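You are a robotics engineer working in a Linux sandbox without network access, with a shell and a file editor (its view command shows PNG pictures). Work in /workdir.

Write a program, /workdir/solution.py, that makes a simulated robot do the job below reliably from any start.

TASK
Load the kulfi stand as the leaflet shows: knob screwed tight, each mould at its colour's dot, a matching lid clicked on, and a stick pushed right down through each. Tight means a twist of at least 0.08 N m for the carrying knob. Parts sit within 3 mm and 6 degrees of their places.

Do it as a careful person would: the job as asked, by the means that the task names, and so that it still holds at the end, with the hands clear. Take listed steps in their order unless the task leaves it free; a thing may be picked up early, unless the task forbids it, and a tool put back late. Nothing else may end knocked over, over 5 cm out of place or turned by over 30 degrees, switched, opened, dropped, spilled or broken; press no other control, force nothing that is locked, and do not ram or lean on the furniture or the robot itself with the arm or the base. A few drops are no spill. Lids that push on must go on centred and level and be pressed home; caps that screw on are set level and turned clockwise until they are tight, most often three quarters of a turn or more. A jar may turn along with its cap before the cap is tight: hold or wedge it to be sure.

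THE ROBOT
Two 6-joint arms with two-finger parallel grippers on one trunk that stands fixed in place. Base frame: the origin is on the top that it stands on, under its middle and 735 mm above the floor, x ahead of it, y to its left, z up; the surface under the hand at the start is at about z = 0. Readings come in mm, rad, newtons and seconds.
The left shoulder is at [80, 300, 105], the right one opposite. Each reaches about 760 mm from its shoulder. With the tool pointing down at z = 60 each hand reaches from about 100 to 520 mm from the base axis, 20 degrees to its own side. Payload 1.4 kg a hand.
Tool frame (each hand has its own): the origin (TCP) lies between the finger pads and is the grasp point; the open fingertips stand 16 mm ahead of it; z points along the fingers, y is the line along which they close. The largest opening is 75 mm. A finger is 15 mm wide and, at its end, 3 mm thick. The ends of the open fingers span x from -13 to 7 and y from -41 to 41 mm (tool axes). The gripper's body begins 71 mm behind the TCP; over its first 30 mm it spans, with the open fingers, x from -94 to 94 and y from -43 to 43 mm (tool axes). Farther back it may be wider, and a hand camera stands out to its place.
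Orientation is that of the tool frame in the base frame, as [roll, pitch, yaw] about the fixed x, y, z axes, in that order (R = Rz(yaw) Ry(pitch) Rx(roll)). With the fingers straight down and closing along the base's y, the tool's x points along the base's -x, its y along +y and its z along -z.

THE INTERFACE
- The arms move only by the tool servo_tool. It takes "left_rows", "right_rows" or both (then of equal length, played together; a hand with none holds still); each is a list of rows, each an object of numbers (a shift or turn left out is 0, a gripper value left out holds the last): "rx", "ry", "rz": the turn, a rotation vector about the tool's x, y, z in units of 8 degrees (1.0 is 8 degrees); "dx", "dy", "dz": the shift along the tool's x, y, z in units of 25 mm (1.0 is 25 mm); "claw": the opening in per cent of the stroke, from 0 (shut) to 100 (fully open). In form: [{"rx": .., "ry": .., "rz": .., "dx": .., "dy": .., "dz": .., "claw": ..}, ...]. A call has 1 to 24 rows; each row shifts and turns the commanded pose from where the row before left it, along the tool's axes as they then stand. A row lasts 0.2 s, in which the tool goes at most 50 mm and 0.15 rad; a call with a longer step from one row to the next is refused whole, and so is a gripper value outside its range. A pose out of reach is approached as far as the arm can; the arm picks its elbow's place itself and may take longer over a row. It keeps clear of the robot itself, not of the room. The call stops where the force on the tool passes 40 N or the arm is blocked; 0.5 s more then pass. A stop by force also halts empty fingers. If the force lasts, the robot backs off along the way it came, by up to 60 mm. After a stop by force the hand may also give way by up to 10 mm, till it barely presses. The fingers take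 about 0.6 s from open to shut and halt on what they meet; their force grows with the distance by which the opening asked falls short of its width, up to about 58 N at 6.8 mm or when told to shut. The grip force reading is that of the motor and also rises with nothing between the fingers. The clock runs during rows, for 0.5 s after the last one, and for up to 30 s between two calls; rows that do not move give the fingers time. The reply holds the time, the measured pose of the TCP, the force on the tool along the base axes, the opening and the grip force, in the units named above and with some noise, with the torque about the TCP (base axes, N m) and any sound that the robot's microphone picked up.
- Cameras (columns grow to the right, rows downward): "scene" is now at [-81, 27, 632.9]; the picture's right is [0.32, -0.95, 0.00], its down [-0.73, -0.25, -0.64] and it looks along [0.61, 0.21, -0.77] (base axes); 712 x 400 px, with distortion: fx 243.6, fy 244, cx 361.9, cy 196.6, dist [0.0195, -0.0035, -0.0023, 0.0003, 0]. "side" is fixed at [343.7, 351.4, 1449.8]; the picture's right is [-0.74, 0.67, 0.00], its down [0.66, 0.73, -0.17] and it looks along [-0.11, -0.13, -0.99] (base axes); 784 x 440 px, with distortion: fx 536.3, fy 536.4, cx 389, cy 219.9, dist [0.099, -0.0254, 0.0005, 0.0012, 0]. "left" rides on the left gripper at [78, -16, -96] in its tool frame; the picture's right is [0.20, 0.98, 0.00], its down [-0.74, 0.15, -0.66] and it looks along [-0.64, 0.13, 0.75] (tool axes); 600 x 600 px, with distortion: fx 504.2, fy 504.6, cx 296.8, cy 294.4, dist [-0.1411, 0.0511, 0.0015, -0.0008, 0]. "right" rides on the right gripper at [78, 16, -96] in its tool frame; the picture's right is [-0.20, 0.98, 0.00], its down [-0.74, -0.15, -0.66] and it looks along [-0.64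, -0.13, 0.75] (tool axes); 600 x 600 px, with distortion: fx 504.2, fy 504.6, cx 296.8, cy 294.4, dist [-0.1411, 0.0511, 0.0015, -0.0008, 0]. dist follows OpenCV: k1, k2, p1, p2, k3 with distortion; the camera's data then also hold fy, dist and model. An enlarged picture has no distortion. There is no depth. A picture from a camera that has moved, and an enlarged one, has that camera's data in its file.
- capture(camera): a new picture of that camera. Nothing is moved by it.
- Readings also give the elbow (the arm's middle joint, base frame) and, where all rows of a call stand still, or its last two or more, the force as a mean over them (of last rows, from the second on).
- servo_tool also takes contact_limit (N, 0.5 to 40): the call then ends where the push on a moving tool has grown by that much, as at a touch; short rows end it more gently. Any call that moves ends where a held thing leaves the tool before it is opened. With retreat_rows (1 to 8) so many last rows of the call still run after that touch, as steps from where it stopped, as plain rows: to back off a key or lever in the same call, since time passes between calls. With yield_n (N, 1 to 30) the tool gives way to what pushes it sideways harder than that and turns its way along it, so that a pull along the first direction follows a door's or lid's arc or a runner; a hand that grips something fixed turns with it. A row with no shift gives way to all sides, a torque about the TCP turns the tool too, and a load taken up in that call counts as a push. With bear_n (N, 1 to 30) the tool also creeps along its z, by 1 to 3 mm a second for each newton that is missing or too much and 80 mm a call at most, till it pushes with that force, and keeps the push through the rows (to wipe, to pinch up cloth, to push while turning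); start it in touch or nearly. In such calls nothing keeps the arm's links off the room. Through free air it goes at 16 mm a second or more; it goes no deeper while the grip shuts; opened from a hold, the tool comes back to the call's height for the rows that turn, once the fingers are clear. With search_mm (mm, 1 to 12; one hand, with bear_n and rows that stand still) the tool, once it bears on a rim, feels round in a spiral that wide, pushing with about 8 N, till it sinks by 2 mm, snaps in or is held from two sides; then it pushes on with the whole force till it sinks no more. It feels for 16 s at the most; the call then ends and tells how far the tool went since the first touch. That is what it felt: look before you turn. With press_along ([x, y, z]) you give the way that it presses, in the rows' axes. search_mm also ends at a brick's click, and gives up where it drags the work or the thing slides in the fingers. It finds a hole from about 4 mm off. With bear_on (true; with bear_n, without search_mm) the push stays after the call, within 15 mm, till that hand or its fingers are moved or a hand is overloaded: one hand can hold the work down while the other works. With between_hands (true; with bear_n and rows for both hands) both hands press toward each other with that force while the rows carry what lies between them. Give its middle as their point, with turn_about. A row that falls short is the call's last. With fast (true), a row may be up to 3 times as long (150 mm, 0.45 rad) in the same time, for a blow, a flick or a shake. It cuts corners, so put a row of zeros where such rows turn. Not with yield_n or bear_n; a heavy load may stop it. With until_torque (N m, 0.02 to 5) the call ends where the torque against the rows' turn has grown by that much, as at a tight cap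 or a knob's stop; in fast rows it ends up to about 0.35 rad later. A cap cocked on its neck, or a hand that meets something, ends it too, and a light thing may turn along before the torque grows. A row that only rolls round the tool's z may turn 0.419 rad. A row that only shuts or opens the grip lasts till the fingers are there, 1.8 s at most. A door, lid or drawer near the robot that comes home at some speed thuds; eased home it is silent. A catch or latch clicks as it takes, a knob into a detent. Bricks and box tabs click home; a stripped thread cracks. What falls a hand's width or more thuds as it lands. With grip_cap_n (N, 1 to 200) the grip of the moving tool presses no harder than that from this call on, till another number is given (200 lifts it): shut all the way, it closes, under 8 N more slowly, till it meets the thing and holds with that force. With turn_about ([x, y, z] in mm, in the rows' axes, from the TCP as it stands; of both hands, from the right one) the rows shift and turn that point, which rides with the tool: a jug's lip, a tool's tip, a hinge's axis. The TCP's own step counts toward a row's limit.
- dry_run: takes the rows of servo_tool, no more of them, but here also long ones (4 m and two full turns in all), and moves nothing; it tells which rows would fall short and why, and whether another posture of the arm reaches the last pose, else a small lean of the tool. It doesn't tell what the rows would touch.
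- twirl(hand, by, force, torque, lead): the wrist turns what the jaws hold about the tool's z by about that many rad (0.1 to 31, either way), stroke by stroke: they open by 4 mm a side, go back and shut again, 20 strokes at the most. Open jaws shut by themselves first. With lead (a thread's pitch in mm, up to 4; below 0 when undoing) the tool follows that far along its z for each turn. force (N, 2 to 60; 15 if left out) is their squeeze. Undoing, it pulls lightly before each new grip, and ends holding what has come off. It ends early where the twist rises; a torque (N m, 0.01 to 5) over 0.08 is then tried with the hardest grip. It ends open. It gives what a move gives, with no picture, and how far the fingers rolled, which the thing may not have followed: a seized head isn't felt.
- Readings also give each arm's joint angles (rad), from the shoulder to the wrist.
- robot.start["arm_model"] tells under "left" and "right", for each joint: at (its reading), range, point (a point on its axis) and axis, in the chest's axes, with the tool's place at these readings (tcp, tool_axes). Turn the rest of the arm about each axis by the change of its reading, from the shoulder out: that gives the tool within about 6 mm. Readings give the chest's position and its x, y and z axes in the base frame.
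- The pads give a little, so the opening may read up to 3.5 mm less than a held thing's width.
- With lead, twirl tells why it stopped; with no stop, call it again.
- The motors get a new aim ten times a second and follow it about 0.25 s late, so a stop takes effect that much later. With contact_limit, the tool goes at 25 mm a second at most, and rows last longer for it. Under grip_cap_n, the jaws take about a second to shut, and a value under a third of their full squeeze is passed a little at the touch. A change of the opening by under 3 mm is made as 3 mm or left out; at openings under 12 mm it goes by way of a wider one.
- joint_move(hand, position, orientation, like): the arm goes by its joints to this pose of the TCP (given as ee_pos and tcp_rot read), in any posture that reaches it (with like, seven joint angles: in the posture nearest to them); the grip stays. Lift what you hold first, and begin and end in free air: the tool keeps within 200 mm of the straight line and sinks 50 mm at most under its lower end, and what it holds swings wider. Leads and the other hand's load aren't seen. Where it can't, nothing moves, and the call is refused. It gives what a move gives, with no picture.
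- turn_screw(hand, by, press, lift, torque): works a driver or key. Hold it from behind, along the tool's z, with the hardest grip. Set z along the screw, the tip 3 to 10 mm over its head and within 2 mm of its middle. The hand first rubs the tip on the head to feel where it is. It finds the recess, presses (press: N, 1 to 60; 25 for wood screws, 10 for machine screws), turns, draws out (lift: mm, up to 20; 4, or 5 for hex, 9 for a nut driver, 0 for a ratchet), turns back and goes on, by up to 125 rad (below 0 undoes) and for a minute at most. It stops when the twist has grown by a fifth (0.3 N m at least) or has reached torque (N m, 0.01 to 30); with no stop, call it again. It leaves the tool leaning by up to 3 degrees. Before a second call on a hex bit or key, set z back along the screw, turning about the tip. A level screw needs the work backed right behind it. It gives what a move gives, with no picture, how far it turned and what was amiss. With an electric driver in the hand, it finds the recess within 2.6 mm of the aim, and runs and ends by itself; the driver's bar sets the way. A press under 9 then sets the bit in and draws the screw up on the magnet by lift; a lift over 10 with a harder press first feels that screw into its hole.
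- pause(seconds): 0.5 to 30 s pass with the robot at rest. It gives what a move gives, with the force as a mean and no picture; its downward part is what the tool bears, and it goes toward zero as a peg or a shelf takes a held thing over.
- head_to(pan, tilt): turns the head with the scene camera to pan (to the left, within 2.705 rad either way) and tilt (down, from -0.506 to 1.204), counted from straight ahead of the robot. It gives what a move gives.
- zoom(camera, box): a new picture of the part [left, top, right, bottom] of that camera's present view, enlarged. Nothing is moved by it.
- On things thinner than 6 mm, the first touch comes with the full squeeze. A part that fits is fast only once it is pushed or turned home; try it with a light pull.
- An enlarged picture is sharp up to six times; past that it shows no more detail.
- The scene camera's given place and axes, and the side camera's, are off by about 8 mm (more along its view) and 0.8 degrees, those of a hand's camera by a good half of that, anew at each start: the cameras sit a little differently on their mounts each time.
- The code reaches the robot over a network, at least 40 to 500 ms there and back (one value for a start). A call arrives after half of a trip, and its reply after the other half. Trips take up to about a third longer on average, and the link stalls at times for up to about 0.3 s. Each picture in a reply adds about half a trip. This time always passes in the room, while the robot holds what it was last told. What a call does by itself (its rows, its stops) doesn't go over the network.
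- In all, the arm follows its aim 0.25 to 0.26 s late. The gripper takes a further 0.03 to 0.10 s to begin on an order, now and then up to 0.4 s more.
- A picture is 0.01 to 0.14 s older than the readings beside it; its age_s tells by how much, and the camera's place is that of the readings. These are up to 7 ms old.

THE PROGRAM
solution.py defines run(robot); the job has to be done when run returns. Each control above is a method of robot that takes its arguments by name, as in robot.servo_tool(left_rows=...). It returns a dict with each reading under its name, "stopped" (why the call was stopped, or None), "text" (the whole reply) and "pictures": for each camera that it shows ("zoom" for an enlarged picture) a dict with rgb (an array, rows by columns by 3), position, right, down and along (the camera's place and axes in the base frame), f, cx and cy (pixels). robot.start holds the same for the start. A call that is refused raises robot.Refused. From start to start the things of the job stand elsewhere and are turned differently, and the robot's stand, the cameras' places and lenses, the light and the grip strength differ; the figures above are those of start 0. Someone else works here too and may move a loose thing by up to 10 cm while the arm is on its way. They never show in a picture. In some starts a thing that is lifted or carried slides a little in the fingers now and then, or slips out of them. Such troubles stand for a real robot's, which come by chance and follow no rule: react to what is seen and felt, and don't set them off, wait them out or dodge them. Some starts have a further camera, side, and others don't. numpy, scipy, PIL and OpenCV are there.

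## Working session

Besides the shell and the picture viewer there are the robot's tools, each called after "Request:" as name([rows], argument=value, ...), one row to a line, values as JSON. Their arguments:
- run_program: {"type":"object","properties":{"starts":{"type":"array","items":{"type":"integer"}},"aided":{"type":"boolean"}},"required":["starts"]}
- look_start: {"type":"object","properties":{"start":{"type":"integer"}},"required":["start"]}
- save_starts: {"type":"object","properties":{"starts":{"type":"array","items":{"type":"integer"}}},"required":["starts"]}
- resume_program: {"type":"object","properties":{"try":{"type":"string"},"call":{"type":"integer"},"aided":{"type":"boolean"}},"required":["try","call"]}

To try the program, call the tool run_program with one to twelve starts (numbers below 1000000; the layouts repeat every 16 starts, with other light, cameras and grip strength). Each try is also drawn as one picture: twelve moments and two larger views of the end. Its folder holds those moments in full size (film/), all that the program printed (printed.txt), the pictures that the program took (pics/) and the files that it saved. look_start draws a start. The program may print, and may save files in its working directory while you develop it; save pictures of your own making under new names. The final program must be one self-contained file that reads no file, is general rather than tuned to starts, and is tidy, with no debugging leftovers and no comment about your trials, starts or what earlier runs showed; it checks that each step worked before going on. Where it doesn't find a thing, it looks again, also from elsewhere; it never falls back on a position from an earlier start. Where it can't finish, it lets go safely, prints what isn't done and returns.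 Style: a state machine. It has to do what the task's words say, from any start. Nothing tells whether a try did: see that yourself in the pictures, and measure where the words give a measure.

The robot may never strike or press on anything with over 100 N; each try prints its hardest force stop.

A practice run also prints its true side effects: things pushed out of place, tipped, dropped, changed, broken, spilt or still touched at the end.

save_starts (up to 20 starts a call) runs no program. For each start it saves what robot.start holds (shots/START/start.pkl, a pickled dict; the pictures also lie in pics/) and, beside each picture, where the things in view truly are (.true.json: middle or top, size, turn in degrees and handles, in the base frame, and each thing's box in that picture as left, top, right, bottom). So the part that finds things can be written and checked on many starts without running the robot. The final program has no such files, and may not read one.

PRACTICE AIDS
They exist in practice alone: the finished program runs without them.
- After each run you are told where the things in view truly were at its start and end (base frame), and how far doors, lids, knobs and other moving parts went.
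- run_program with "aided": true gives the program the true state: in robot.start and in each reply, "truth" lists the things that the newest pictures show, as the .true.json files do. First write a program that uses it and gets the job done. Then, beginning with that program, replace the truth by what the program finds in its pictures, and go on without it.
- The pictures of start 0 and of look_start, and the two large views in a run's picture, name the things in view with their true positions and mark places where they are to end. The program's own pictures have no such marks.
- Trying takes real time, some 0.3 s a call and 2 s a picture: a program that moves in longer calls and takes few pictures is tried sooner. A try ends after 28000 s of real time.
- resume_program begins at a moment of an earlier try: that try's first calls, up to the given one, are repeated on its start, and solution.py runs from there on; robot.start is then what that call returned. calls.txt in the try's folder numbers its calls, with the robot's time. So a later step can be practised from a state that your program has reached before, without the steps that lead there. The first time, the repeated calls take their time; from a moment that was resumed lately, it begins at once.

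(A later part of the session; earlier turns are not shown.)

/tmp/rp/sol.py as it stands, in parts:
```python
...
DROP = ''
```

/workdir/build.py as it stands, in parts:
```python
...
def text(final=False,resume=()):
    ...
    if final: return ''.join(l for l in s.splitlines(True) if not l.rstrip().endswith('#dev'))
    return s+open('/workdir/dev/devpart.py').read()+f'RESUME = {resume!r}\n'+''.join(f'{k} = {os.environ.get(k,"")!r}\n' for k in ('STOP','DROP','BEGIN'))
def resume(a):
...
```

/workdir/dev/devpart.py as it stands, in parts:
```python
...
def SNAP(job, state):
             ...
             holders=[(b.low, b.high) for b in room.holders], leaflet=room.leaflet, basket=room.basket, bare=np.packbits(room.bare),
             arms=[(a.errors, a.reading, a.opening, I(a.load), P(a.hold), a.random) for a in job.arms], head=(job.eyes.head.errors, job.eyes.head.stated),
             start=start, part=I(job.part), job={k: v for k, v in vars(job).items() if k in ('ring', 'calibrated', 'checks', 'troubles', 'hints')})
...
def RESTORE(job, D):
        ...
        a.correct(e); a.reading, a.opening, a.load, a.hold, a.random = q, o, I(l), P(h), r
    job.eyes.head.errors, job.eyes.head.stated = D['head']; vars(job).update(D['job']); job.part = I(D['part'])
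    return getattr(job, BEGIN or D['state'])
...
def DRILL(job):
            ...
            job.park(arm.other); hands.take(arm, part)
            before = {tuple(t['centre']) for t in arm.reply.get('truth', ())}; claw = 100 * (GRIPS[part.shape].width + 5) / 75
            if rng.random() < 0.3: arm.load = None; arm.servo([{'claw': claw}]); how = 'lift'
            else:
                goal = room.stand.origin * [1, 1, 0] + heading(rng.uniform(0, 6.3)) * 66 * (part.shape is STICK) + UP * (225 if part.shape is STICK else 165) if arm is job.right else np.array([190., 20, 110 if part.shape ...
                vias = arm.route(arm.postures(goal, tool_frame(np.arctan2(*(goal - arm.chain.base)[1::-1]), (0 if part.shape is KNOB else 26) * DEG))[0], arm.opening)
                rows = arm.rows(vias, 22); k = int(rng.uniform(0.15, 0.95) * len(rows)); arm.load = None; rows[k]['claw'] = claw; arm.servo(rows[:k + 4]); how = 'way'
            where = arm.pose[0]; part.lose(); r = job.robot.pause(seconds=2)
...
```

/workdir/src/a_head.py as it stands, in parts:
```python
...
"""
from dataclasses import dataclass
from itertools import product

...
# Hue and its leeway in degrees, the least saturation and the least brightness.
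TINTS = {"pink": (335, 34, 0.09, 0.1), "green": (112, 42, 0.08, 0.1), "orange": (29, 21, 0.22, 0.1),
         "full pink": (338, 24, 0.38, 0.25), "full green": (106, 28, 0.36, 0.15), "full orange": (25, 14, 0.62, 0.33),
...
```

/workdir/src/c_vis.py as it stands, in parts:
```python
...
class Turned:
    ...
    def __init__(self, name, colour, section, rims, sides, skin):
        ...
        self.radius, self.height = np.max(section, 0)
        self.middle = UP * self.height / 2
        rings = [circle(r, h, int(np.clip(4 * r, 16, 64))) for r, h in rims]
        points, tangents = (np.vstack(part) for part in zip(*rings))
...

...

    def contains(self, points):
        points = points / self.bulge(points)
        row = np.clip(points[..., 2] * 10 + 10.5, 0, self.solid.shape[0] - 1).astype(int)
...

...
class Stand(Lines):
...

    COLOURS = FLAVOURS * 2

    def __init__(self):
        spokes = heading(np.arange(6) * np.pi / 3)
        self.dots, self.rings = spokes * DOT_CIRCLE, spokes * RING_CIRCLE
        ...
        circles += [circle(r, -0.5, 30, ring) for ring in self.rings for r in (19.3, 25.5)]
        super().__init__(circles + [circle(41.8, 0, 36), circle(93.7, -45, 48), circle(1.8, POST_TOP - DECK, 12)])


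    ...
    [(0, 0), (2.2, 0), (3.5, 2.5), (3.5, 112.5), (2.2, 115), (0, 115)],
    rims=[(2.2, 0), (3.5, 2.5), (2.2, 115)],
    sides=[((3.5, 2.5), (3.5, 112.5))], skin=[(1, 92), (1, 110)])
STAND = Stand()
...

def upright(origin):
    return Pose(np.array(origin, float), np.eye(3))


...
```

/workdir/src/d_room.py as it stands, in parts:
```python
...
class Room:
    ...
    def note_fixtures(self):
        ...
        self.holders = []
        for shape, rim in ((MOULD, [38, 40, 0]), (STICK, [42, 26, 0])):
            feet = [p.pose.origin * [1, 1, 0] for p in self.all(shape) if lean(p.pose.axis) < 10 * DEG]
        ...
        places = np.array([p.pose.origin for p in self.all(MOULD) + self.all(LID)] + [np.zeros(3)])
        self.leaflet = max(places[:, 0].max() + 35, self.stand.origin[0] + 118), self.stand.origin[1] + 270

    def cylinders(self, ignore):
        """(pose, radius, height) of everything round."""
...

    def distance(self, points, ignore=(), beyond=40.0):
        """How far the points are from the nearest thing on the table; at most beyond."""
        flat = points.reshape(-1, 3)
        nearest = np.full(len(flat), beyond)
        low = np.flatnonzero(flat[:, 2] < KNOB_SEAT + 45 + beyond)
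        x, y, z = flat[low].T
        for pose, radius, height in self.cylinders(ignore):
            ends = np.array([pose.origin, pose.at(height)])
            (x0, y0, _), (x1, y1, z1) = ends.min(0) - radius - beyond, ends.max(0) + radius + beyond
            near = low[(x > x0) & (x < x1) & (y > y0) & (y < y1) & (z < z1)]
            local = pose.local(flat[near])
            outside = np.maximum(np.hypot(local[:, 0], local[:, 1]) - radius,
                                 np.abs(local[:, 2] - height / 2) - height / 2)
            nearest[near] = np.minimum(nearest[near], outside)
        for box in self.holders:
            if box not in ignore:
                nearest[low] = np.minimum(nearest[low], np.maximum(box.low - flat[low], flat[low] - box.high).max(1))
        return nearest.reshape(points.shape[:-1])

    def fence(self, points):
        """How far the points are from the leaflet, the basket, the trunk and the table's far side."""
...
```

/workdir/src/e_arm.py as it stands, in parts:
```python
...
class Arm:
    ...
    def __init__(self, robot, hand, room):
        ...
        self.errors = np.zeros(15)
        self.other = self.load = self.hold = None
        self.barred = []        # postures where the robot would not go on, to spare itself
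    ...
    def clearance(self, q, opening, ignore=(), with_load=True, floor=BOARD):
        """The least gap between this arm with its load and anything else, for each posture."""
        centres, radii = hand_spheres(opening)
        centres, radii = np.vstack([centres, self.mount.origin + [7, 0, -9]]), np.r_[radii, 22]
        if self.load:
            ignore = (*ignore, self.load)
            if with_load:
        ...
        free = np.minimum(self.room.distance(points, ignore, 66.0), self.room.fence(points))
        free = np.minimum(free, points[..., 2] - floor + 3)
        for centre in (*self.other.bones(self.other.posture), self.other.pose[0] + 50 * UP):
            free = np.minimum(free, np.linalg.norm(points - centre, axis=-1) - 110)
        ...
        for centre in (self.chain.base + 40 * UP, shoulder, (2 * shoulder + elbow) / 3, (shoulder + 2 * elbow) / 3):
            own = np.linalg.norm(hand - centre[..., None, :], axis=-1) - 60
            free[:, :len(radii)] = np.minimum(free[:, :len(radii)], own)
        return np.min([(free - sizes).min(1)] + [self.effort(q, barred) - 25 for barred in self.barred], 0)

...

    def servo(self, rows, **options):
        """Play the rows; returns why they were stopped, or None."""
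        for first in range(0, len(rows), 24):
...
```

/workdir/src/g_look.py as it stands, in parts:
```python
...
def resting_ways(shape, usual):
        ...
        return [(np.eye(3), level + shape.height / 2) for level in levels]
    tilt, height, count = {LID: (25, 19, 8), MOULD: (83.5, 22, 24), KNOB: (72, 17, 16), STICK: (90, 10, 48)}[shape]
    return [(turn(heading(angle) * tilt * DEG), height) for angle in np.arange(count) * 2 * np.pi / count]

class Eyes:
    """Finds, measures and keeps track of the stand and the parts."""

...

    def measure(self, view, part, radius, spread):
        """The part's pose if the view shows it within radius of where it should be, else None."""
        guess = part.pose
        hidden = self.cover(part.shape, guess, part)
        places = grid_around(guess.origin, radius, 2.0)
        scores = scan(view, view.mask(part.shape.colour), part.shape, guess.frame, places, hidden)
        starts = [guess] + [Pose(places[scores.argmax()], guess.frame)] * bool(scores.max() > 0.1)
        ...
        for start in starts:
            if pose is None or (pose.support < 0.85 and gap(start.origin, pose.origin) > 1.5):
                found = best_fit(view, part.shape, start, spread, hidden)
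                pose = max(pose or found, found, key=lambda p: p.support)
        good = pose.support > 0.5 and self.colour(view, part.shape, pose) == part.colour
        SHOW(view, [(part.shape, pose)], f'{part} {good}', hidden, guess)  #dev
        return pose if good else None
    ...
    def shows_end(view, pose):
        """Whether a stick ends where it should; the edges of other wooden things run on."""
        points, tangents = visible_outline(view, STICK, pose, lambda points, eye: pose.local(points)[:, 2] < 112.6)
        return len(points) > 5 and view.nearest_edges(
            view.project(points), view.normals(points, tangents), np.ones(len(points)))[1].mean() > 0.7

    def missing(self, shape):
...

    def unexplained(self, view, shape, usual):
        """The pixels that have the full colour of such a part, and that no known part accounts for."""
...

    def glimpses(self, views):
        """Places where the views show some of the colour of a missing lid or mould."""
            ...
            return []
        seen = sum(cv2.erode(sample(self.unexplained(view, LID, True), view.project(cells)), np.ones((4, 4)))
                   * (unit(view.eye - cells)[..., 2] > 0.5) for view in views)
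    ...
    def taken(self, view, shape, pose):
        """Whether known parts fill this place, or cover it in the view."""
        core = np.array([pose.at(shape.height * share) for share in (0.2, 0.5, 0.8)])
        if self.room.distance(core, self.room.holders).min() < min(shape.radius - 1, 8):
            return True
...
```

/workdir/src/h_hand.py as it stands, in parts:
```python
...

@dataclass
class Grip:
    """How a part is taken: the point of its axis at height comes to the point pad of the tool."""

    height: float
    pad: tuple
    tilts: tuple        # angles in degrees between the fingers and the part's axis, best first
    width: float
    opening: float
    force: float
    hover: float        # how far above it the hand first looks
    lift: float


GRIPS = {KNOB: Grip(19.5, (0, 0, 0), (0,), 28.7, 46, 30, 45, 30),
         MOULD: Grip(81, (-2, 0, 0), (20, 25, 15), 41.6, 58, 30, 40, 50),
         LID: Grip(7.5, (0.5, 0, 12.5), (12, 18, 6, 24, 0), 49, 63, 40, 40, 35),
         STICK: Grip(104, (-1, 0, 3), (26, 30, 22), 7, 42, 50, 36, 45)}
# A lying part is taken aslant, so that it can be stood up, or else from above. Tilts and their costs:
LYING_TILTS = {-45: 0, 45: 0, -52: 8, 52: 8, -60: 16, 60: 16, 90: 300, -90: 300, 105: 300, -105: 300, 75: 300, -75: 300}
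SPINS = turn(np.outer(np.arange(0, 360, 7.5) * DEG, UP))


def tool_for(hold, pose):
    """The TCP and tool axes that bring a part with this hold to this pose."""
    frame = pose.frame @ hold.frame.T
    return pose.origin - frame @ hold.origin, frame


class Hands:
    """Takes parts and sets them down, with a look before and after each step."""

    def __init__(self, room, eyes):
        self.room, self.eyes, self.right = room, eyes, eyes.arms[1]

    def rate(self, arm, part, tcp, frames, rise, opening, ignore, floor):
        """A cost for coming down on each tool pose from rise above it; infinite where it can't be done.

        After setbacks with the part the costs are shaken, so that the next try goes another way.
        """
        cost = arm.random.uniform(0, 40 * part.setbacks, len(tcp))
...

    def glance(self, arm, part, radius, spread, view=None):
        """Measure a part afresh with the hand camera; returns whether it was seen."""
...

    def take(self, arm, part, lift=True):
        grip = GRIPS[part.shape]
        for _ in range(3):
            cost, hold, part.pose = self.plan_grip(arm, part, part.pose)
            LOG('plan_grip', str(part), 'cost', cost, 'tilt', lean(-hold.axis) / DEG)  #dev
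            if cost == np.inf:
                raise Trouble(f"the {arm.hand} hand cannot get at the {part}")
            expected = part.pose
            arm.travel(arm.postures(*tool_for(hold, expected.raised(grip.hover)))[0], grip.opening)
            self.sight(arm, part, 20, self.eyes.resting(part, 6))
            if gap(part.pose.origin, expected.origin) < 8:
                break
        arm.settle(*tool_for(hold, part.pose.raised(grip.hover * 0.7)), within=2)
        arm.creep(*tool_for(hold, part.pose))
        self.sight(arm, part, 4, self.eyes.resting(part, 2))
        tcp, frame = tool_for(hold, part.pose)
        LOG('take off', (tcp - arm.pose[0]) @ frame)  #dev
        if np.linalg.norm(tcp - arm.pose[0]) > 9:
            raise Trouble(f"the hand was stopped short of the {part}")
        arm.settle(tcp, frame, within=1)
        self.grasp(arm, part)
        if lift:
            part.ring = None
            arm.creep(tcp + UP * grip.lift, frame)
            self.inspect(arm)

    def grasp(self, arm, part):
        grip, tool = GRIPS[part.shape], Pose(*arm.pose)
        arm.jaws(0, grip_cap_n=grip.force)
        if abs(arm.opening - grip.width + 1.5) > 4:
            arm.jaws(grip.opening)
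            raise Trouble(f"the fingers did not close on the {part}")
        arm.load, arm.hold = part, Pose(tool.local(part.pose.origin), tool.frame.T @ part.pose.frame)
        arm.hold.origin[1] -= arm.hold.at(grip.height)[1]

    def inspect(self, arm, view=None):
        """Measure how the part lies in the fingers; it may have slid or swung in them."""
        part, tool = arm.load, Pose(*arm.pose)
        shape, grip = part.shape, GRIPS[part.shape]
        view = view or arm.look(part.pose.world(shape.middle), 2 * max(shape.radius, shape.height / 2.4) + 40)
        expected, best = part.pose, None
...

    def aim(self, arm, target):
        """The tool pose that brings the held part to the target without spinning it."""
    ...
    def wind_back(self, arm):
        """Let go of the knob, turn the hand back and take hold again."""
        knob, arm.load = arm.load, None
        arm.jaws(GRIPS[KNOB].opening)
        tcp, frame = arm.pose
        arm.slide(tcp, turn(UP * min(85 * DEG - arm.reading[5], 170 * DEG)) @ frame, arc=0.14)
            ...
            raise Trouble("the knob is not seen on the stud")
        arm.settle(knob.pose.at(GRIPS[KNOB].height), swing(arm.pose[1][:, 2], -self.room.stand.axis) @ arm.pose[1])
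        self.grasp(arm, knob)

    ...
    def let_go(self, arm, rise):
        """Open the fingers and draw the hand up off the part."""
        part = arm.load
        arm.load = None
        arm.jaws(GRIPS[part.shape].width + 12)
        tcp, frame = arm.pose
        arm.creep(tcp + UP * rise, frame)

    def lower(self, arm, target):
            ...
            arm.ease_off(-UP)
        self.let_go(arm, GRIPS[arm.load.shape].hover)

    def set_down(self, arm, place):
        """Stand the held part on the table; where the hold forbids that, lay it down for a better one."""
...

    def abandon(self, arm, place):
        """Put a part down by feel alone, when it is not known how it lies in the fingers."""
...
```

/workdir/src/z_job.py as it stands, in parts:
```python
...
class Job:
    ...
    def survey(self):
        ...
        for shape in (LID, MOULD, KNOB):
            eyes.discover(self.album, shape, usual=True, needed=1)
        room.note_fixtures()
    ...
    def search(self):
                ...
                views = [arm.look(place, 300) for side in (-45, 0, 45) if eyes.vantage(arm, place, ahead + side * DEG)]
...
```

```bash
cd /workdir && cp -r src /tmp/src_021
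python3 - <<'E'
import sys; sys.path.insert(0,'dev')
from ed import *
ed('src/a_head.py',"from dataclasses import dataclass\n","from dataclasses import dataclass, replace\n",
'"green": (112, 42, 0.08, 0.1)','"green": (108, 46, 0.08, 0.1)')
# room
ed('src/d_room.py',"((MOULD, [38, 40, 0]), (STICK, [42, 26, 0]))","((MOULD, [33, 33, 0]), (STICK, [23, 24, 0]))",
"self.stand.origin[0] + 118), self.stand.origin[1] + 270","self.stand.origin[0] + 123), self.stand.origin[1] + 285")
between('src/d_room.py',"    def cylinders(self","    def fence(self",'''    def distance(self, points, ignore=(), beyond=40.0):
        """How far the points are from the nearest thing on the table; at most beyond."""
        flat = points.reshape(-1, 3)
        nearest = np.full(len(flat), beyond)
        low = np.flatnonzero(flat[:, 2] < KNOB_SEAT + 45 + beyond)
        x, y, z = flat[low].T
        things = [(part.shape, part.pose) for part in self.parts if part not in ignore and not part.lost]
        for shape, pose in things + [(STAND, self.stand)] * (STAND not in ignore):
            ends, reach = np.array([pose.origin, pose.at(shape.height)]), shape.radius + beyond
            (x0, y0, _), (x1, y1, z1) = ends.min(0) - reach, ends.max(0) + reach
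            near = low[(x > x0) & (x < x1) & (y > y0) & (y < y1) & (z < z1)]
            nearest[near] = np.minimum(nearest[near], shape.distance(*pose.local(flat[near]).T))
        for box in self.holders:
            if box not in ignore:
                nearest[low] = np.minimum(nearest[low], np.maximum(box.low - flat[low], flat[low] - box.high).max(1))
        return nearest.reshape(points.shape[:-1])

''')
ed('src/c_vis.py','''    def contains(self, points):
''','''    def distance(self, x, y, z):
        """Roughly how far points in the part's frame are from it."""
        radius = np.interp(z, *self.envelope)
        return np.maximum(np.hypot(x, y) - radius - 0.5, np.abs(z - self.height / 2) - self.height / 2)

    def contains(self, points):
''',
'''        self.middle = UP * self.height / 2
''','''        self.middle, self.envelope = UP * self.height / 2, np.vstack(sides).T[::-1]
''',
'''    COLOURS = FLAVOURS * 2

''','''    COLOURS = FLAVOURS * 2
    radius, height = 94.0, POST_TOP - DECK

''',
'''circle(1.8, POST_TOP - DECK, 12)])
''','''circle(1.8, self.height, 12)])

    def distance(self, x, y, z):
        """Roughly how far points in the stand's frame are from its base, cups, rings, deck and post."""
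        out, angle = np.hypot(x, y), (np.arctan2(y, x) + np.pi / 6) % (np.pi / 3) - np.pi / 6
        ring, level = np.hypot(out * np.cos(angle) - RING_CIRCLE, out * np.sin(angle)), np.abs(z + 3.5) - 2.5
        pieces = [(out - self.radius, z + 45), (np.abs(ring - 16) - 2, z + 36), (np.abs(ring - 22.4) - 3.2, level),
                  (out - 42, level), (out - 5, z - self.height)]
        return np.max(pieces, 1).min(0)
''')
# arm
ed('src/e_arm.py',"axis=-1) - 60\n","axis=-1) - 50\n",
"[self.effort(q, barred) - 25 for barred in self.barred]","[self.effort(q, barred) / 3 - 12 for barred in self.barred]",
"        free = np.minimum(free, points[..., 2] - floor + 3)\n",
"        floors = np.r_[np.where(centres[:, 2] > -35, floor, BOARD), np.full(bones.shape[1], BOARD)]\n        free = np.minimum(free, points[..., 2] - floors + 3)\n",
'''        """The least gap between this arm with its load and anything else, for each posture."""
''','''        """The least gap between this arm with its load and anything else, for each posture.

        floor is the height of the surface under the fingertips.
        """
''',
"self.other = self.load = self.hold = None","self.other = self.load = self.grip = self.hold = None",
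'''    def servo(self, rows, **options):
''','''    def allows(self, tcp, frame):
        """Ask the robot whether it would go to a pose near by, or would stop short of itself."""
        goal = self.postures(tcp, frame)[0]
        if "would meet the robot" in self.robot.dry_run(**{f"{self.hand}_rows": self.rows([goal], 40, 0.5)})["text"]:
            self.barred.append(goal)
            return False
        return True

    def servo(self, rows, **options):
''')
# hands
between('src/h_hand.py',"@dataclass\nclass Grip","    def glance(self",'''@dataclass
class Grip:
    """How a part is taken: the point of its axis at height comes to the point pad of the tool."""

    height: float
    pad: tuple
    width: float
    play: float         # how much wider the fingers are opened
    force: float
    hover: float        # how far above it the hand first looks
    lift: float
    tilt: float = 0.0   # degrees between the fingers and the part's axis
    cost: float = 0.0

    @property
    def hold(self):
        axes = tool_frame(0, self.tilt * DEG).T
        return Pose(self.pad - axes[:, 2] * self.height, axes)


AWKWARD = 200           # the least cost of a grip that serves to pick a part up, but not to fit it
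STEEPEST = 62           # the greatest tilt of a grip with which a part can be stood up


def grips(usual, tilts, waists, depths):
    """The usual grip at its tilts, and then grips for a fallen part at each (height, width) of waists."""
    found = [replace(usual, tilt=tilt, cost=8 * rank) for rank, tilt in enumerate(tilts)]
    for (rank, (height, width)), depth, play, side, tilt in product(
            enumerate(waists), depths, (usual.play, 8), (1, -1),
            (8, 25, 40, 45, 52, 60, 75, 90, 105, 120, 135, 150, 170)):
        regrips = (tilt > STEEPEST) + (tilt > 140)
        cost = (AWKWARD + 25 * rank + 8 * (depth - depths[0]) + 6 * min(usual.play - play, 10)
                + (300 * regrips or max(tilt - 40, 0)))
        found.append(replace(usual, height=height, width=width, pad=(0, 0, depth), play=play, tilt=side * tilt, cost=cost))
    return sorted(found, key=lambda grip: grip.cost)


GRIPS = {
    KNOB: grips(Grip(19.5, (0, 0, 0), 28.7, 17, 30, 45, 30), (0,), [(25, 28.7), (8, 16)], (4, 11)),
    MOULD: grips(Grip(81, (-2, 0, 0), 41.6, 16, 30, 40, 50), (20, 25, 15),
                 [(81, 41.6), (60, 40), (40, 36), (18, 31)], (0, 7)),
    LID: grips(Grip(7.5, (0.5, 0, 12.5), 49, 14, 40, 40, 35), (12, 18, 6, 24, 0), [(7, 49)], (7, 12.5)),
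    STICK: grips(Grip(96, (-2, 0, 0), 7, 33, 50, 36, 45), (26, 30, 22),
                 [(90, 7), (106, 7), (74, 7), (58, 7)], (6, 13, 15))}
SPINS = turn(np.outer(np.arange(0, 360, 7.5) * DEG, UP))


def tool_for(hold, pose):
    """The TCP and tool axes that bring a part with this hold to this pose."""
    frame = pose.frame @ hold.frame.T
    return pose.origin - frame @ hold.origin, frame


def over(tcp, frame, rise):
    """The tool pose from which the fingers come down by rise without moving along their closing line."""
    closing = frame[..., 1]
    return tcp + unit(UP - closing * closing[..., 2:] + 1e-9) * rise, frame


class Hands:
    """Takes parts and sets them down, with a look before and after each step."""

    def __init__(self, room, eyes):
        self.room, self.eyes, self.right = room, eyes, eyes.arms[1]

    def rate(self, arm, part, tcp, frames, rise, opening, ignore, floor):
        """A cost for coming down on each tool pose from rise above it; infinite where it can't be done.

        After setbacks with the part the costs are shaken, so that the next try goes another way.
        """
        cost = arm.random.uniform(0, 40 * min(part.setbacks, 3), len(tcp))
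        postures, slack = arm.postures(*over(tcp, frames, rise * np.array([0, 0.3, 0.65, 1])[:, None, None]))
        slack = slack.min(0)
        free = np.where(slack > -np.inf, 14.0, -np.inf)
        for q in postures:
            able = free > -2
            if able.any():
                free[able] = np.minimum(free[able], arm.clearance(q[able], opening, ignore, False, floor))
        cost += np.interp(free, [-2, 1, 14], [500, 65, 0]) + np.interp(slack, [-0.1, 0, 0.12], [180, 30, 0])
        cost += arm.effort(postures[-1], arm.posture) / 60 + np.abs(postures[0][:, 5]) * 8
        return np.where(free > -2, cost, np.inf)

    def plan_grip(self, arm, part, pose, limit=np.inf):
        """The cost of taking the part from a pose, the best grip, and the part's pose spun to suit it."""
        best, poses = (limit, None, pose), [pose]
        if part.shape is STICK and lean(pose.axis) > 20 * DEG:
            poses.append(Pose(pose.at(STICK.height), pose.frame * [1, -1, -1]))
        on_table = pose.world(part.shape.hull)[:, 2].min() < BOARD / 2
        for grip, pose in product(GRIPS[part.shape], poses):
            point, frames = pose.at(grip.height), pose.frame @ SPINS @ grip.hold.frame.T
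            cost = grip.cost + 200 * np.abs(frames[:, 2, 1])
            spins = np.flatnonzero((cost < best[0]) & (frames[:, 2, 2] < -0.5) & (np.abs(frames[:, 2, 1]) < 0.65))
            if not len(spins):
                continue
            frames, opening, floor = frames[spins], grip.width + grip.play, 0.0 if on_table and point[2] < 45 else BOARD
            tcp = point - frames @ grip.pad
            cost = cost[spins] + self.rate(arm, part, tcp, frames, grip.hover, opening, [part], floor)
            if cost.min() < best[0]:
                cost += 3 * (12 - arm.sight(tcp, frames, point, [part])).clip(0, 15)
                if floor == 0:
                    tips = tcp[:, None] + np.array([[0, 1, 0], [0, -1, 0]]) * (opening / 2 + 2) @ frames.mT
                    cost += 6 * (10 - self.room.elbow_room(tips).min(1).clip(0, 10))
            if cost.min() < best[0]:
                best = cost.min(), grip, Pose(pose.origin, pose.frame @ SPINS[spins[cost.argmin()]])
        return best

''')
between('src/h_hand.py',"    def take(self","    def aim(self",'''    def take(self, arm, part, lift=True):
        for _ in range(8):
            cost, grip, expected = self.plan_grip(arm, part, part.pose)
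            LOG('plan_grip', str(part), 'cost', cost, grip and (grip.height, grip.pad[2], grip.tilt, grip.play))  #dev
            if grip is None:
                raise Trouble(f"the {arm.hand} hand cannot get at the {part}")
            part.pose = expected
            arm.travel(arm.postures(*over(*tool_for(grip.hold, expected), grip.hover))[0], grip.width + grip.play)
            self.sight(arm, part, 20, self.eyes.resting(part, 6))
            if gap(part.pose.origin, expected.origin) < 8 and arm.allows(*tool_for(grip.hold, part.pose)):
                break
        arm.settle(*over(*tool_for(grip.hold, part.pose), grip.hover * 0.7), within=2)
        arm.creep(*tool_for(grip.hold, part.pose))
        self.sight(arm, part, 4, self.eyes.resting(part, 2))
        tcp, frame = tool_for(grip.hold, part.pose)
        LOG('take off', (tcp - arm.pose[0]) @ frame)  #dev
        if np.linalg.norm(tcp - arm.pose[0]) > 9:
            raise Trouble(f"the hand was stopped short of the {part}")
        arm.settle(tcp, frame, within=1)
        self.grasp(arm, part, grip)
        if lift:
            part.ring = None
            arm.creep(tcp + (part.pose.axis if lean(part.pose.axis) < 30 * DEG else UP) * grip.lift, frame)
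            self.inspect(arm)

    def grasp(self, arm, part, grip):
        tool = Pose(*arm.pose)
        arm.jaws(0, grip_cap_n=grip.force)
        if not 0.8 * grip.width - 2.5 < arm.opening < 2 * part.shape.radius + 3:
            arm.jaws(grip.width + grip.play)
            raise Trouble(f"the fingers did not close on the {part}")
        arm.load, arm.grip = part, grip
        arm.hold = Pose(tool.local(part.pose.origin), tool.frame.T @ part.pose.frame)
        arm.hold.origin[1] -= arm.hold.at(grip.height)[1]

    def inspect(self, arm, view=None):
        """Measure how the part lies in the fingers; it may have slid down or swung in them."""
        part, tool = arm.load, Pose(*arm.pose)
        shape, expected, best = part.shape, part.pose, None
        view = view or arm.look(expected.world(shape.middle), 2 * max(shape.radius, shape.height / 2.4) + 40)
        spread = (1.0, 2.5, 1.5 * DEG) if shape is STICK else (3, 3, 4 * DEG)
        for swung in (0, -10, 10, -20, 20, -32, 32, -45, 45):
            if best is None or best.support < 0.6:
                pivot, rotation = expected.at(arm.grip.height), turn(tool.frame[:, 1] * swung * DEG)
                part.pose = Pose(pivot + rotation @ (expected.origin - pivot), rotation @ expected.frame)
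                pose = self.eyes.measure(view, part, 3, spread, np.arange(-12, 28, 2))
                best = pose if pose and (best is None or pose.support > best.support + 0.05) else best
        part.pose = aligned(best, expected.frame) if best else expected
        if best is None:
            raise Trouble(f"the {part} is not seen in the fingers")
        arm.hold = Pose(tool.local(part.pose.origin), tool.frame.T @ part.pose.frame)
        LOG('hold', arm.hold.at(arm.grip.height), arm.hold.axis / DEG)  #dev

    def plan_bring(self, arm, target, hover, ignore):
        """The cost of bringing the held part down on a pose, and the posture at hover above it."""
        frames = target.frame @ SPINS @ arm.hold.frame.T
        tcp = target.origin - frames @ arm.hold.origin
        cost = self.rate(arm, arm.load, tcp, frames, hover, arm.grip.width + 12, ignore, 0.0)
        for rise in (hover, 0):
            point = target.at(max(rise * 0.7, arm.load.shape.height - 12))
            cost += 2.5 * (18 - arm.sight(tcp + UP * rise, frames, point, [STAND, *ignore])).clip(0, 25)
        cost += 400 * np.abs(frames[:, 2, 1])
        return cost.min(), arm.postures(tcp[cost.argmin()] + UP * hover, frames[cost.argmin()])[0]

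''')
ed('src/h_hand.py',"        knob, arm.load = arm.load, None\n        arm.jaws(GRIPS[KNOB].opening)\n","        knob, grip, arm.load = arm.load, arm.grip, None\n        arm.jaws(grip.width + grip.play)\n",
"knob.pose.at(GRIPS[KNOB].height)","knob.pose.at(grip.height)","self.grasp(arm, knob)","self.grasp(arm, knob, grip)",
'''        part = arm.load
        arm.load = None
        arm.jaws(GRIPS[part.shape].width + 12)
        tcp, frame = arm.pose
        arm.creep(tcp + UP * rise, frame)
''','''        arm.load = None
        arm.jaws(arm.opening + 13)
        tcp, frame = arm.pose
        arm.creep(tcp + UP * rise, frame)
''',
"self.let_go(arm, GRIPS[arm.load.shape].hover)","self.let_go(arm, arm.grip.hover)")
between('src/h_hand.py',"    def set_down(self","    def abandon(self",'''    def plan_rest(self, arm, place):
        """How best to put the held part on the table: upright if the hold allows, else for a better grip."""
        part, shape = arm.load, arm.load.shape
        for tilt in {KNOB: (0, 72, 180), MOULD: (0, 83.5), LID: (0, 25, 88, 180), STICK: (90,)}[shape]:
            best = 1500, None, None
            for azimuth in np.arange(0, 360, 30 if tilt % 180 else 360) * DEG:
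                frame = turn(heading(azimuth) * tilt * DEG)
                way = Pose(place - frame @ shape.middle, frame)
                way = way.raised(-way.world(np.vstack([shape.hull, shape.points]))[:, 2].min())
                cost, posture = self.plan_bring(arm, way, 20, [])
                if tilt > 45 and cost < best[0]:
                    cost += min(self.plan_grip(taker, part, way, best[0] - cost)[0] for taker in {arm, self.right})
                best = min(best, (cost, way, posture), key=lambda plan: plan[0])
            if best[1]:
                LOG('plan_rest', tilt, best[0])  #dev
                return best[1:]
        return None, None

    def set_down(self, arm, place):
        part = arm.load
        target, posture = self.plan_rest(arm, place)
        if target is None:
            self.abandon(arm, place)
            raise Trouble(f"the {part} could not be set down properly")
        arm.travel(posture)
        self.inspect(arm)
        arm.settle(*self.aim(arm, target.raised(6)), within=1.5)
        self.lower(arm, target.raised(-0.5))
        if lean(target.axis) < 45 * DEG:
            part.pose = aligned(upright(part.pose.origin * [1, 1, 0]), part.pose.frame)
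        self.sight(arm, part, 8, (6, 3, 3 * DEG))

''')
# eyes
ed('src/g_look.py',
'''    def measure(self, view, part, radius, spread):
        """The part's pose if the view shows it within radius of where it should be, else None."""
''','''    def measure(self, view, part, radius, spread, sinks=(0,)):
        """The part's pose if the view shows it within radius of its place, or lower by one of sinks."""
''',
"        places = grid_around(guess.origin, radius, 2.0)\n","        places = np.vstack([grid_around(guess.origin - UP * sink, radius, 2.0) for sink in sinks])\n",
"(pose.support < 0.85 and gap(start.origin, pose.origin) > 1.5)","(pose.support < 0.93 and np.linalg.norm(start.origin - pose.origin) > 2)",
"        good = pose.support > 0.5 and self.colour(view, part.shape, pose) == part.colour\n",
"        colour = self.colour(view, part.shape, pose)\n        good = pose.support > 0.5 if colour == part.colour else pose.support > 0.8 and colour is None\n")
between('src/g_look.py',"    def unexplained(self","    def glimpses(self",'''    def explained(self, view, shape):
        """The pixels that known parts of this shape's sort of colour take up."""
        mask = np.zeros(view.rgb.shape[:2], np.float32)
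        for part in self.room.parts:
            hull = part.pose.world(part.shape.hull)
            if not part.lost and part.shape.colour == shape.colour and view.covers(hull).any():
                cv2.fillConvexPoly(mask, cv2.convexHull(view.project(hull).clip(-2000, 2000).astype(np.int32)), 1)
        return mask

    def unexplained(self, view, shape, colour):
        """The pixels that have this colour in full, and that no known part accounts for."""
        return view.mask(f"full {colour}" if shape.colour == "any" else colour) * (1 - self.explained(view, shape))

    def resting_leads(self, views, shape, usual):
        """The likeliest poses of unknown parts that rest on a level top, each with the view that shows it best."""
        cells = np.stack(np.meshgrid(np.arange(40, 500, 2.5), np.arange(-520, 620, 2.5), [0.0]), -1).reshape(-1, 3)
        cells, leads = cells[self.room.fence(cells) > -5], []
        if shape is STICK and not usual:
            cells = cells[self.room.distance(cells + 20 * UP, [STAND, *self.room.parts]) < 0]
        masks = [self.unexplained(view, shape, shape.colour) for view in views]
        steep = [np.flatnonzero(view.covers(cells + 25 * UP, -60) & (unit(view.eye - cells)[:, 2] > 0.5)) for view in views]
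        for frame, height in resting_ways(shape, usual) if len(cells) else ():
            origin = UP * height - frame @ shape.middle
            places, hidden = cells + origin, self.cover(shape, Pose(origin, frame))
            scores = np.zeros((len(views), len(places)))
            for score, view, mask, shown in zip(scores, views, masks, steep):
                if len(shown):
                    score[shown] = scan(view, mask, shape, frame, places[shown], hidden)
            total = np.sort(scores, 0)[-3:].clip(0).sum(0) * (scores.max(0) > 0.26)
            for _ in range(16 if usual else 5):
                best = total.argmax()
                if total[best] > 0:
                    leads.append((total[best], Pose(places[best], frame), views[scores[:, best].argmax()]))
                    total[np.linalg.norm(places - places[best], axis=1) < 9 + shape.radius / 2] = 0
        spread = (2, 1.5, 1.5 * DEG) if shape is STICK and usual else (8, 6, (2 if usual else 12) * DEG)
        for _, guess, view in sorted(leads, key=lambda lead: -lead[0])[:40]:
            if not self.taken(view, shape, guess):
                yield best_fit(view, shape, guess, spread, self.cover(shape, guess)), view, spread

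    def stray_leads(self, views, shape, colour, centre):
        """Poses at any lean and height near the centre, where a part would fill unexplained colour in the views."""
        cells = np.vstack([grid_around(centre * [1, 1, 0] + UP * z, 130, 4.0) for z in range(4, 150, 4)])
        cells, signs, votes = cells[self.room.fence(cells) > 0], [], []
        for view in views:
            scale, mask = view.focal / view.depth(centre), self.unexplained(view, shape, colour)
            if shape is STICK:
                mask *= cv2.morphologyEx(view.mask(colour), cv2.MORPH_TOPHAT, np.ones((int(15 * scale) + 1,) * 2))
            signs.append(mask + view.mask(colour) - 1)
            votes.append(sample(cv2.GaussianBlur(mask + signs[-1], (0, 0), scale * shape.radius / 3), view.project(cells)))
        total = np.sum(votes, 0) * (np.sort(votes, 0)[-2] > 0.3)
        likely = np.argsort(-total)[:min(400, (total > 0).sum())]
        cells, leads = cells[likely], []
        points = (shape.hull - shape.middle)[::len(shape.hull) // 23] * 0.85
        for axis in directions(800 if shape is STICK else 160) if len(cells) else ():
            if axis[2] > 0 or shape is not STICK:
                frame, score = swing(UP, axis), 0
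                for view, sign in zip(views, signs):
                    facing = abs(unit(view.eye - centre) @ axis)
                    area = np.pi * shape.radius * facing + 2 * shape.height * np.sqrt(1 - facing ** 2)
                    score += area * sample(sign, view.project(cells[:, None] + points @ frame.T)).mean(1)
                leads.append((score.max(), Pose(cells[score.argmax()] - frame @ shape.middle, frame)))
        spread, hidden = (8, 8, 15 * DEG), self.room.cover()
        guesses = [guess for score, guess in sorted(leads, key=lambda lead: -lead[0])[:8] if score > 0]
        for shift in (-8, -4, 4, 8) * (shape is STICK):
            guesses += [Pose(guess.at(shift), guess.frame) for guess in guesses[:2]]
        if shape is not STICK:
            guesses += [flipped(shape, guess) for guess in guesses[:4]]
        poses = [fit(views, shape, guess, spread, hidden, (5, 4, 3, 2.5, 1.8, 1.2, 0.8, 0.6)) for guess in guesses]
        for pose in sorted(poses, key=lambda pose: -pose.support)[:4]:
            yield pose, max(views, key=lambda view: len(visible_outline(view, shape, pose, hidden)[0])), spread

    def witness(self, view, part):
        """The part's pose as the view shows it, if enough of it is in view and near its place."""
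        shape, pose = part.shape, part.pose
        shown = visible_outline(view, shape, pose, self.cover(shape, pose))[0]
        if len(shown) < 0.45 * len(shape.outline(pose.local(view.eye))[0]):
            return None
        found = self.measure(view, part, 5, (2, 1.5, 1 * DEG))
        if not found or np.linalg.norm(found.world(shape.middle) - pose.world(shape.middle)) > 8:
            return None
        if shape is STICK:
            in_line = sample(self.explained(view, shape), view.project(found.at(np.c_[[50, 70, 90, 110]]))).mean() > 0.5
            return found if found.support > 0.72 and not in_line else None
        return found if found.support > 0.62 else None

    def discover(self, shape, leads, views, needed=2):
        """Add the leads that are borne out from enough places; returns where others may lie."""
        hints = []
        while self.missing(shape) > 0 and (lead := next(leads, None)):
            pose, view, spread = lead
            part = Part(shape, self.colour(view, shape, pose), pose)
            if pose.support < 0.5 or not part.colour or self.taken(view, shape, pose):
                continue
            witnesses = {other: found for other in views if (found := self.witness(other, part))}
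            if shape is STICK and not any(self.shows_end(*witness) for witness in witnesses.items()):
                continue
            count = len({tuple(np.round(other.eye / 20)) for other in witnesses})
            SHOW(view, [(shape, pose)], f'discover {part} {count}', self.cover(shape, pose))  #dev
            if count >= needed:
                part.pose = fit(witnesses, shape, pose, spread, self.cover(shape, pose), (2.5, 1.8, 1.2, 0.8, 0.6))
                self.admit(part)
            elif count and all(gap(hint, pose.world(shape.middle)) > 25 for hint in hints):
                hints.append(pose.world(shape.middle))
        return hints

    def census(self, views, others=(), centre=None):
        """Add the missing parts that the views show, however they rest; returns places worth a look."""
        everything, hints = [*views, *others], []
        for stage in ("usual", "stray", "unusual"):
            for shape in COUNTS:
                if stage != "stray":
                    sources = [self.resting_leads(views, shape, stage == "usual")]
                else:
                    sources = [self.stray_leads(everything, shape, colour, centre)
                               for colour in self.lacking(shape) if centre is not None]
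                hints += [(shape, hint) for leads in sources for hint in self.discover(shape, leads, everything)]
        return [place for shape, place in hints if self.missing(shape) > 0] + self.glimpses(views)

    def lacking(self, shape):
        """The colours in which a part of this shape is missing."""
        colours = FLAVOURS if shape.colour == "any" else [shape.colour]
        found = [part.colour for part in self.room.all(shape) if not part.lost]
        return [colour for colour in colours if found.count(colour) < COUNTS[shape] / len(colours)]

''')
ed('src/g_look.py',"self.unexplained(view, LID, True)",'self.unexplained(view, LID, "any")',
'''for share in (0.2, 0.5, 0.8)])
        if self.room.distance(core, self.room.holders).min() < min(shape.radius - 1, 8):''','''for share in (0.35, 0.5, 0.75)])
        if self.room.distance(core, self.room.holders).min() < min(shape.radius - 4, 3):''',
"STICK: (90, 10, 48)}","STICK: (90, HOLDER + 3.5, 48)}",
'''class Eyes:
''','''def directions(count):
    """Unit vectors that are spread evenly all round."""
    z = np.linspace(1, -1, 2 * count + 1)[1::2, None]
    return heading(np.arange(count) * np.pi * (3 - 5 ** 0.5)) * np.sqrt(1 - z ** 2) + UP * z


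class Eyes:
''',
'''        points, tangents = visible_outline(view, STICK, pose, lambda points, eye: pose.local(points)[:, 2] < 112.6)
        return len(points) > 5 and view.nearest_edges(
            view.project(points), view.normals(points, tangents), np.ones(len(points)))[1].mean() > 0.7
''','''        for way in (pose, flipped(STICK, pose)):
            points, tangents = visible_outline(view, STICK, way, lambda points, eye: way.local(points)[:, 2] < 112.6)
            if len(points) > 5 and way.axis[2] > -0.7 and view.nearest_edges(
                    view.project(points), view.normals(points, tangents), np.ones(len(points)))[1].mean() > 0.7:
                return True
        return False
''')
ed('src/c_vis.py','''def upright(origin):
''','''def flipped(shape, pose):
    """The same place with the shape's ends swapped."""
    return Pose(pose.at(shape.height), pose.frame * [1, -1, -1], pose.support)


def upright(origin):
''',
"rims=[(2.2, 0), (3.5, 2.5), (2.2, 115)]","rims=[(2.2, 0), (2.2, 115)]",
"skin=[(1, 92), (1, 110)]","skin=[(1, 92), (1, 110)]")
ed('src/h_hand.py',"poses.append(Pose(pose.at(STICK.height), pose.frame * [1, -1, -1]))","poses.append(flipped(STICK, pose))")
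ed('src/z_job.py',"eyes.discover(self.album, shape, usual=True, needed=1)","eyes.discover(shape, eyes.resting_leads(self.album, shape, usual=True), self.album, needed=1)",
"eyes.census(views, overview)[:1]","eyes.census(views, overview, place)[:1]")
ed('dev/devpart.py',"P(a.hold), a.random) for a in job.arms]","P(a.hold), a.random) for a in job.arms], grips=[(a.grip and vars(a.grip), a.barred) for a in job.arms]",
"    job.eyes.head.errors, job.eyes.head.stated = D['head']","    for a, (g, b) in zip(job.arms, D.get('grips', [(None, [])] * 2)): a.grip, a.barred = Grip(**g) if g else a.load and GRIPS[a.load.shape][0], list(b)\n    job.eyes.head.errors, job.eyes.head.stated = D['head']",
"GRIPS[part.shape].width","arm.grip.width")
E
cat > dev/x1.py <<'E'
# offline finder test on the drill pictures
exec(open('/workdir/dev/x0.py').read())
V=os.environ.get('V')
def SHOW(view,items,text,hidden=None,guess=None):
    sh,po=items[0]
    if V and ('discover' in text or V=='2'): print('      see',text,'sup %.2f'%po.support,po.world(sh.middle),'axis',po.axis)
for run in sys.argv[1:] or ('022_start6','022_start11'):
    job=drilljob(run); room,eyes=job.room,job.eyes; ims=[]; out=[]
    if run=='022_start6': room.all(STICK)[5].pose=upright((154.5,-288,12))
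    room.note_fixtures()
    for n,d in drill(run):
        part=room.parts[d['part']]; part.lose(); near=[mkview(job,v) for v in d['near']]; over_=[mkview(job,v) for v in d['over']]
        if n==(9 if run=='022_start6' else 8): [p for p in room.all(LID) if p.colour=='green' and abs(p.pose.origin[0]-270)<8][0].pose=upright((301.5,239.5,12) if run=='022_start6' else (282,246.5,12))
        if os.environ.get('ONLY') and str(n) not in os.environ['ONLY'].split():
            P=pickle.load(open(f'/workdir/cache/{run}_found.pkl','rb'))[n]
            for p,(o,f,l) in zip(room.parts,P): p.pose,p.lost=Pose(o,f),l
            continue
        t0=time.process_time(); lost=[p for p in room.parts if p.lost]; hints=eyes.census(near,over_,d['place'])
        found=[p for p in lost if not p.lost]; out.append((n,[(p.pose.origin,p.pose.frame,p.lost) for p in room.parts]))
        print(run,n,part,'cpu %.0f'%(time.process_time()-t0),[(str(p),p.pose.world(p.shape.middle).round(),round(lean(p.pose.axis)/DEG),round(p.pose.support,2)) for p in found] or 'NONE','truth',[(t['centre'],t['tilt']) for t in d['truth']],flush=True)
        ims.append(overlay(near[len(near)//2],[(p.shape,p.pose) for p in found],None,str(n)))
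    if not os.environ.get('ONLY'): pickle.dump(dict(out),open(f'/workdir/cache/{run}_found.pkl','wb'))
    tile(ims,6,260,f'/tmp/{run}.png')
E
python3 build.py && (python3 dev/x1.py 022_start6 > /tmp/o6.txt 2>&1 & python3 dev/x1.py 022_start11 > /tmp/o11.txt 2>&1; wait; cat /tmp/o6.txt /tmp/o11.txt)
```

```text
2309 lines
022_start6 0 stick cpu 8 [('stick', array([ 317., -308.,   44.]), 89, 0.69)] truth [([319.0, -305.0, 45.0], 90)]
022_start6 1 stick cpu 1 [('stick', array([ 295., -287.,   69.]), 0, 0.47)] truth [([298.0, -285.0, 70.0], 0)]
022_start6 2 stick cpu 1 [('stick', array([ 250., -335.,   70.]), 1, 0.48)] truth [([251.0, -334.0, 70.0], 3)]
022_start6 3 knob cpu 2 [('knob', array([314., -30.,  30.]), 0, 0.57)] truth [([316.0, -30.0, 29.0], 0)]
022_start6 4 green lid cpu 1 [('green lid', array([301., 239.,  21.]), 1, 0.85)] truth []
022_start6 5 orange lid cpu 1 [('orange lid', array([235.,  50.,  12.]), 1, 0.69)] truth [([238.0, 48.0, 9.0], 0)]
022_start6 6 pink lid cpu 1 [('pink lid', array([318., 118.,   9.]), 1, 0.74)] truth []
022_start6 9 orange lid cpu 1 [('orange lid', array([170., 213.,  24.]), 1, 0.55)] truth []
022_start6 10 stick cpu 11 NONE truth [([206.0, -243.0, 15.0], 90)]
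022_start6 11 stick cpu 13 NONE truth [([254.0, -222.0, 43.0], 60)]
022_start6 13 green mould cpu 13 [('green mould', array([320., 425.,  58.]), 19, 0.67)] truth [([320.0, 424.0, 58.0], 17)]
022_start6 14 pink mould cpu 11 [('pink mould', array([344., 345.,  56.]), 27, 0.61)] truth [([344.0, 345.0, 57.0], 25)]
022_start6 15 pink mould cpu 11 [('pink mould', array([312., 505.,  56.]), 2, 0.63)] truth [([311.0, 504.0, 57.0], 0)]
022_start6 16 green mould cpu 8 [('green mould', array([343., 148.,  16.]), 85, 0.74)] truth [([345.0, 148.0, 16.0], 83)]
022_start6 17 orange mould cpu 16 [('orange mould', array([259., 436.,  54.]), 85, 0.68)] truth [([259.0, 434.0, 54.0], 83)]
022_start11 0 stick cpu 11 NONE truth [([334.0, -303.0, 15.0], 90)]
022_start11 1 stick cpu 15 NONE truth [([312.0, -252.0, 47.0], 55), ([334.0, -304.0, 15.0], 90)]
022_start11 2 stick cpu 16 [('stick', array([ 339., -330.,   71.]), 2, 0.81)] truth [([345.0, -332.0, 69.0], 6)]
022_start11 3 knob cpu 8 [('knob', array([ 350., -107.,   29.]), 0, 0.69)] truth [([352.0, -106.0, 29.0], 0)]
022_start11 4 orange lid cpu 12 [('orange lid', array([168., 197.,  24.]), 1, 0.66)] truth []
022_start11 5 green lid cpu 6 [('green lid', array([350., 200.,  21.]), 1, 0.81)] truth []
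022_start11 8 orange lid cpu 7 [('orange lid', array([381., 196.,  20.]), 142, 0.72)] truth [([388.0, 196.0, 25.0], 37)]
022_start11 9 pink lid cpu 5 [('pink lid', array([303., 123.,   9.]), 1, 0.79)] truth []
022_start11 10 stick cpu 16 [('stick', array([ 278., -336.,   70.]), 4, 0.59)] truth [([280.0, -333.0, 70.0], 4)]
022_start11 11 stick cpu 17 NONE truth [([281.0, -332.0, 69.0], 6), ([183.0, -192.0, 19.0], 106)]
022_start11 12 stick cpu 13 [('stick', array([ 181., -193.,   18.]), 74, 0.86)] truth [([298.0, -217.0, 66.0], 90)]
022_start11 13 pink mould cpu 11 [('pink mould', array([223., 125.,  25.]), 73, 0.72)] truth [([227.0, 125.0, 24.0], 73)]
022_start11 14 orange mould cpu 20 [('orange mould', array([184., 364.,  60.]), 3, 0.53)] truth [([189.0, 366.0, 57.0], 0)]
022_start11 15 green mould cpu 9 [('green mould', array([384., 238.,  35.]), 74, 0.61)] truth [([388.0, 239.0, 36.0], 73)]
022_start11 16 green mould cpu 7 [('green mould', array([274.,  16.,  19.]), 82, 0.77)] truth [([278.0, 16.0, 16.0], 83)]
022_start11 17 pink mould cpu 18 NONE truth [([369.0, 281.0, 28.0], 83), ([369.0, 227.0, 28.0], 83)]
```

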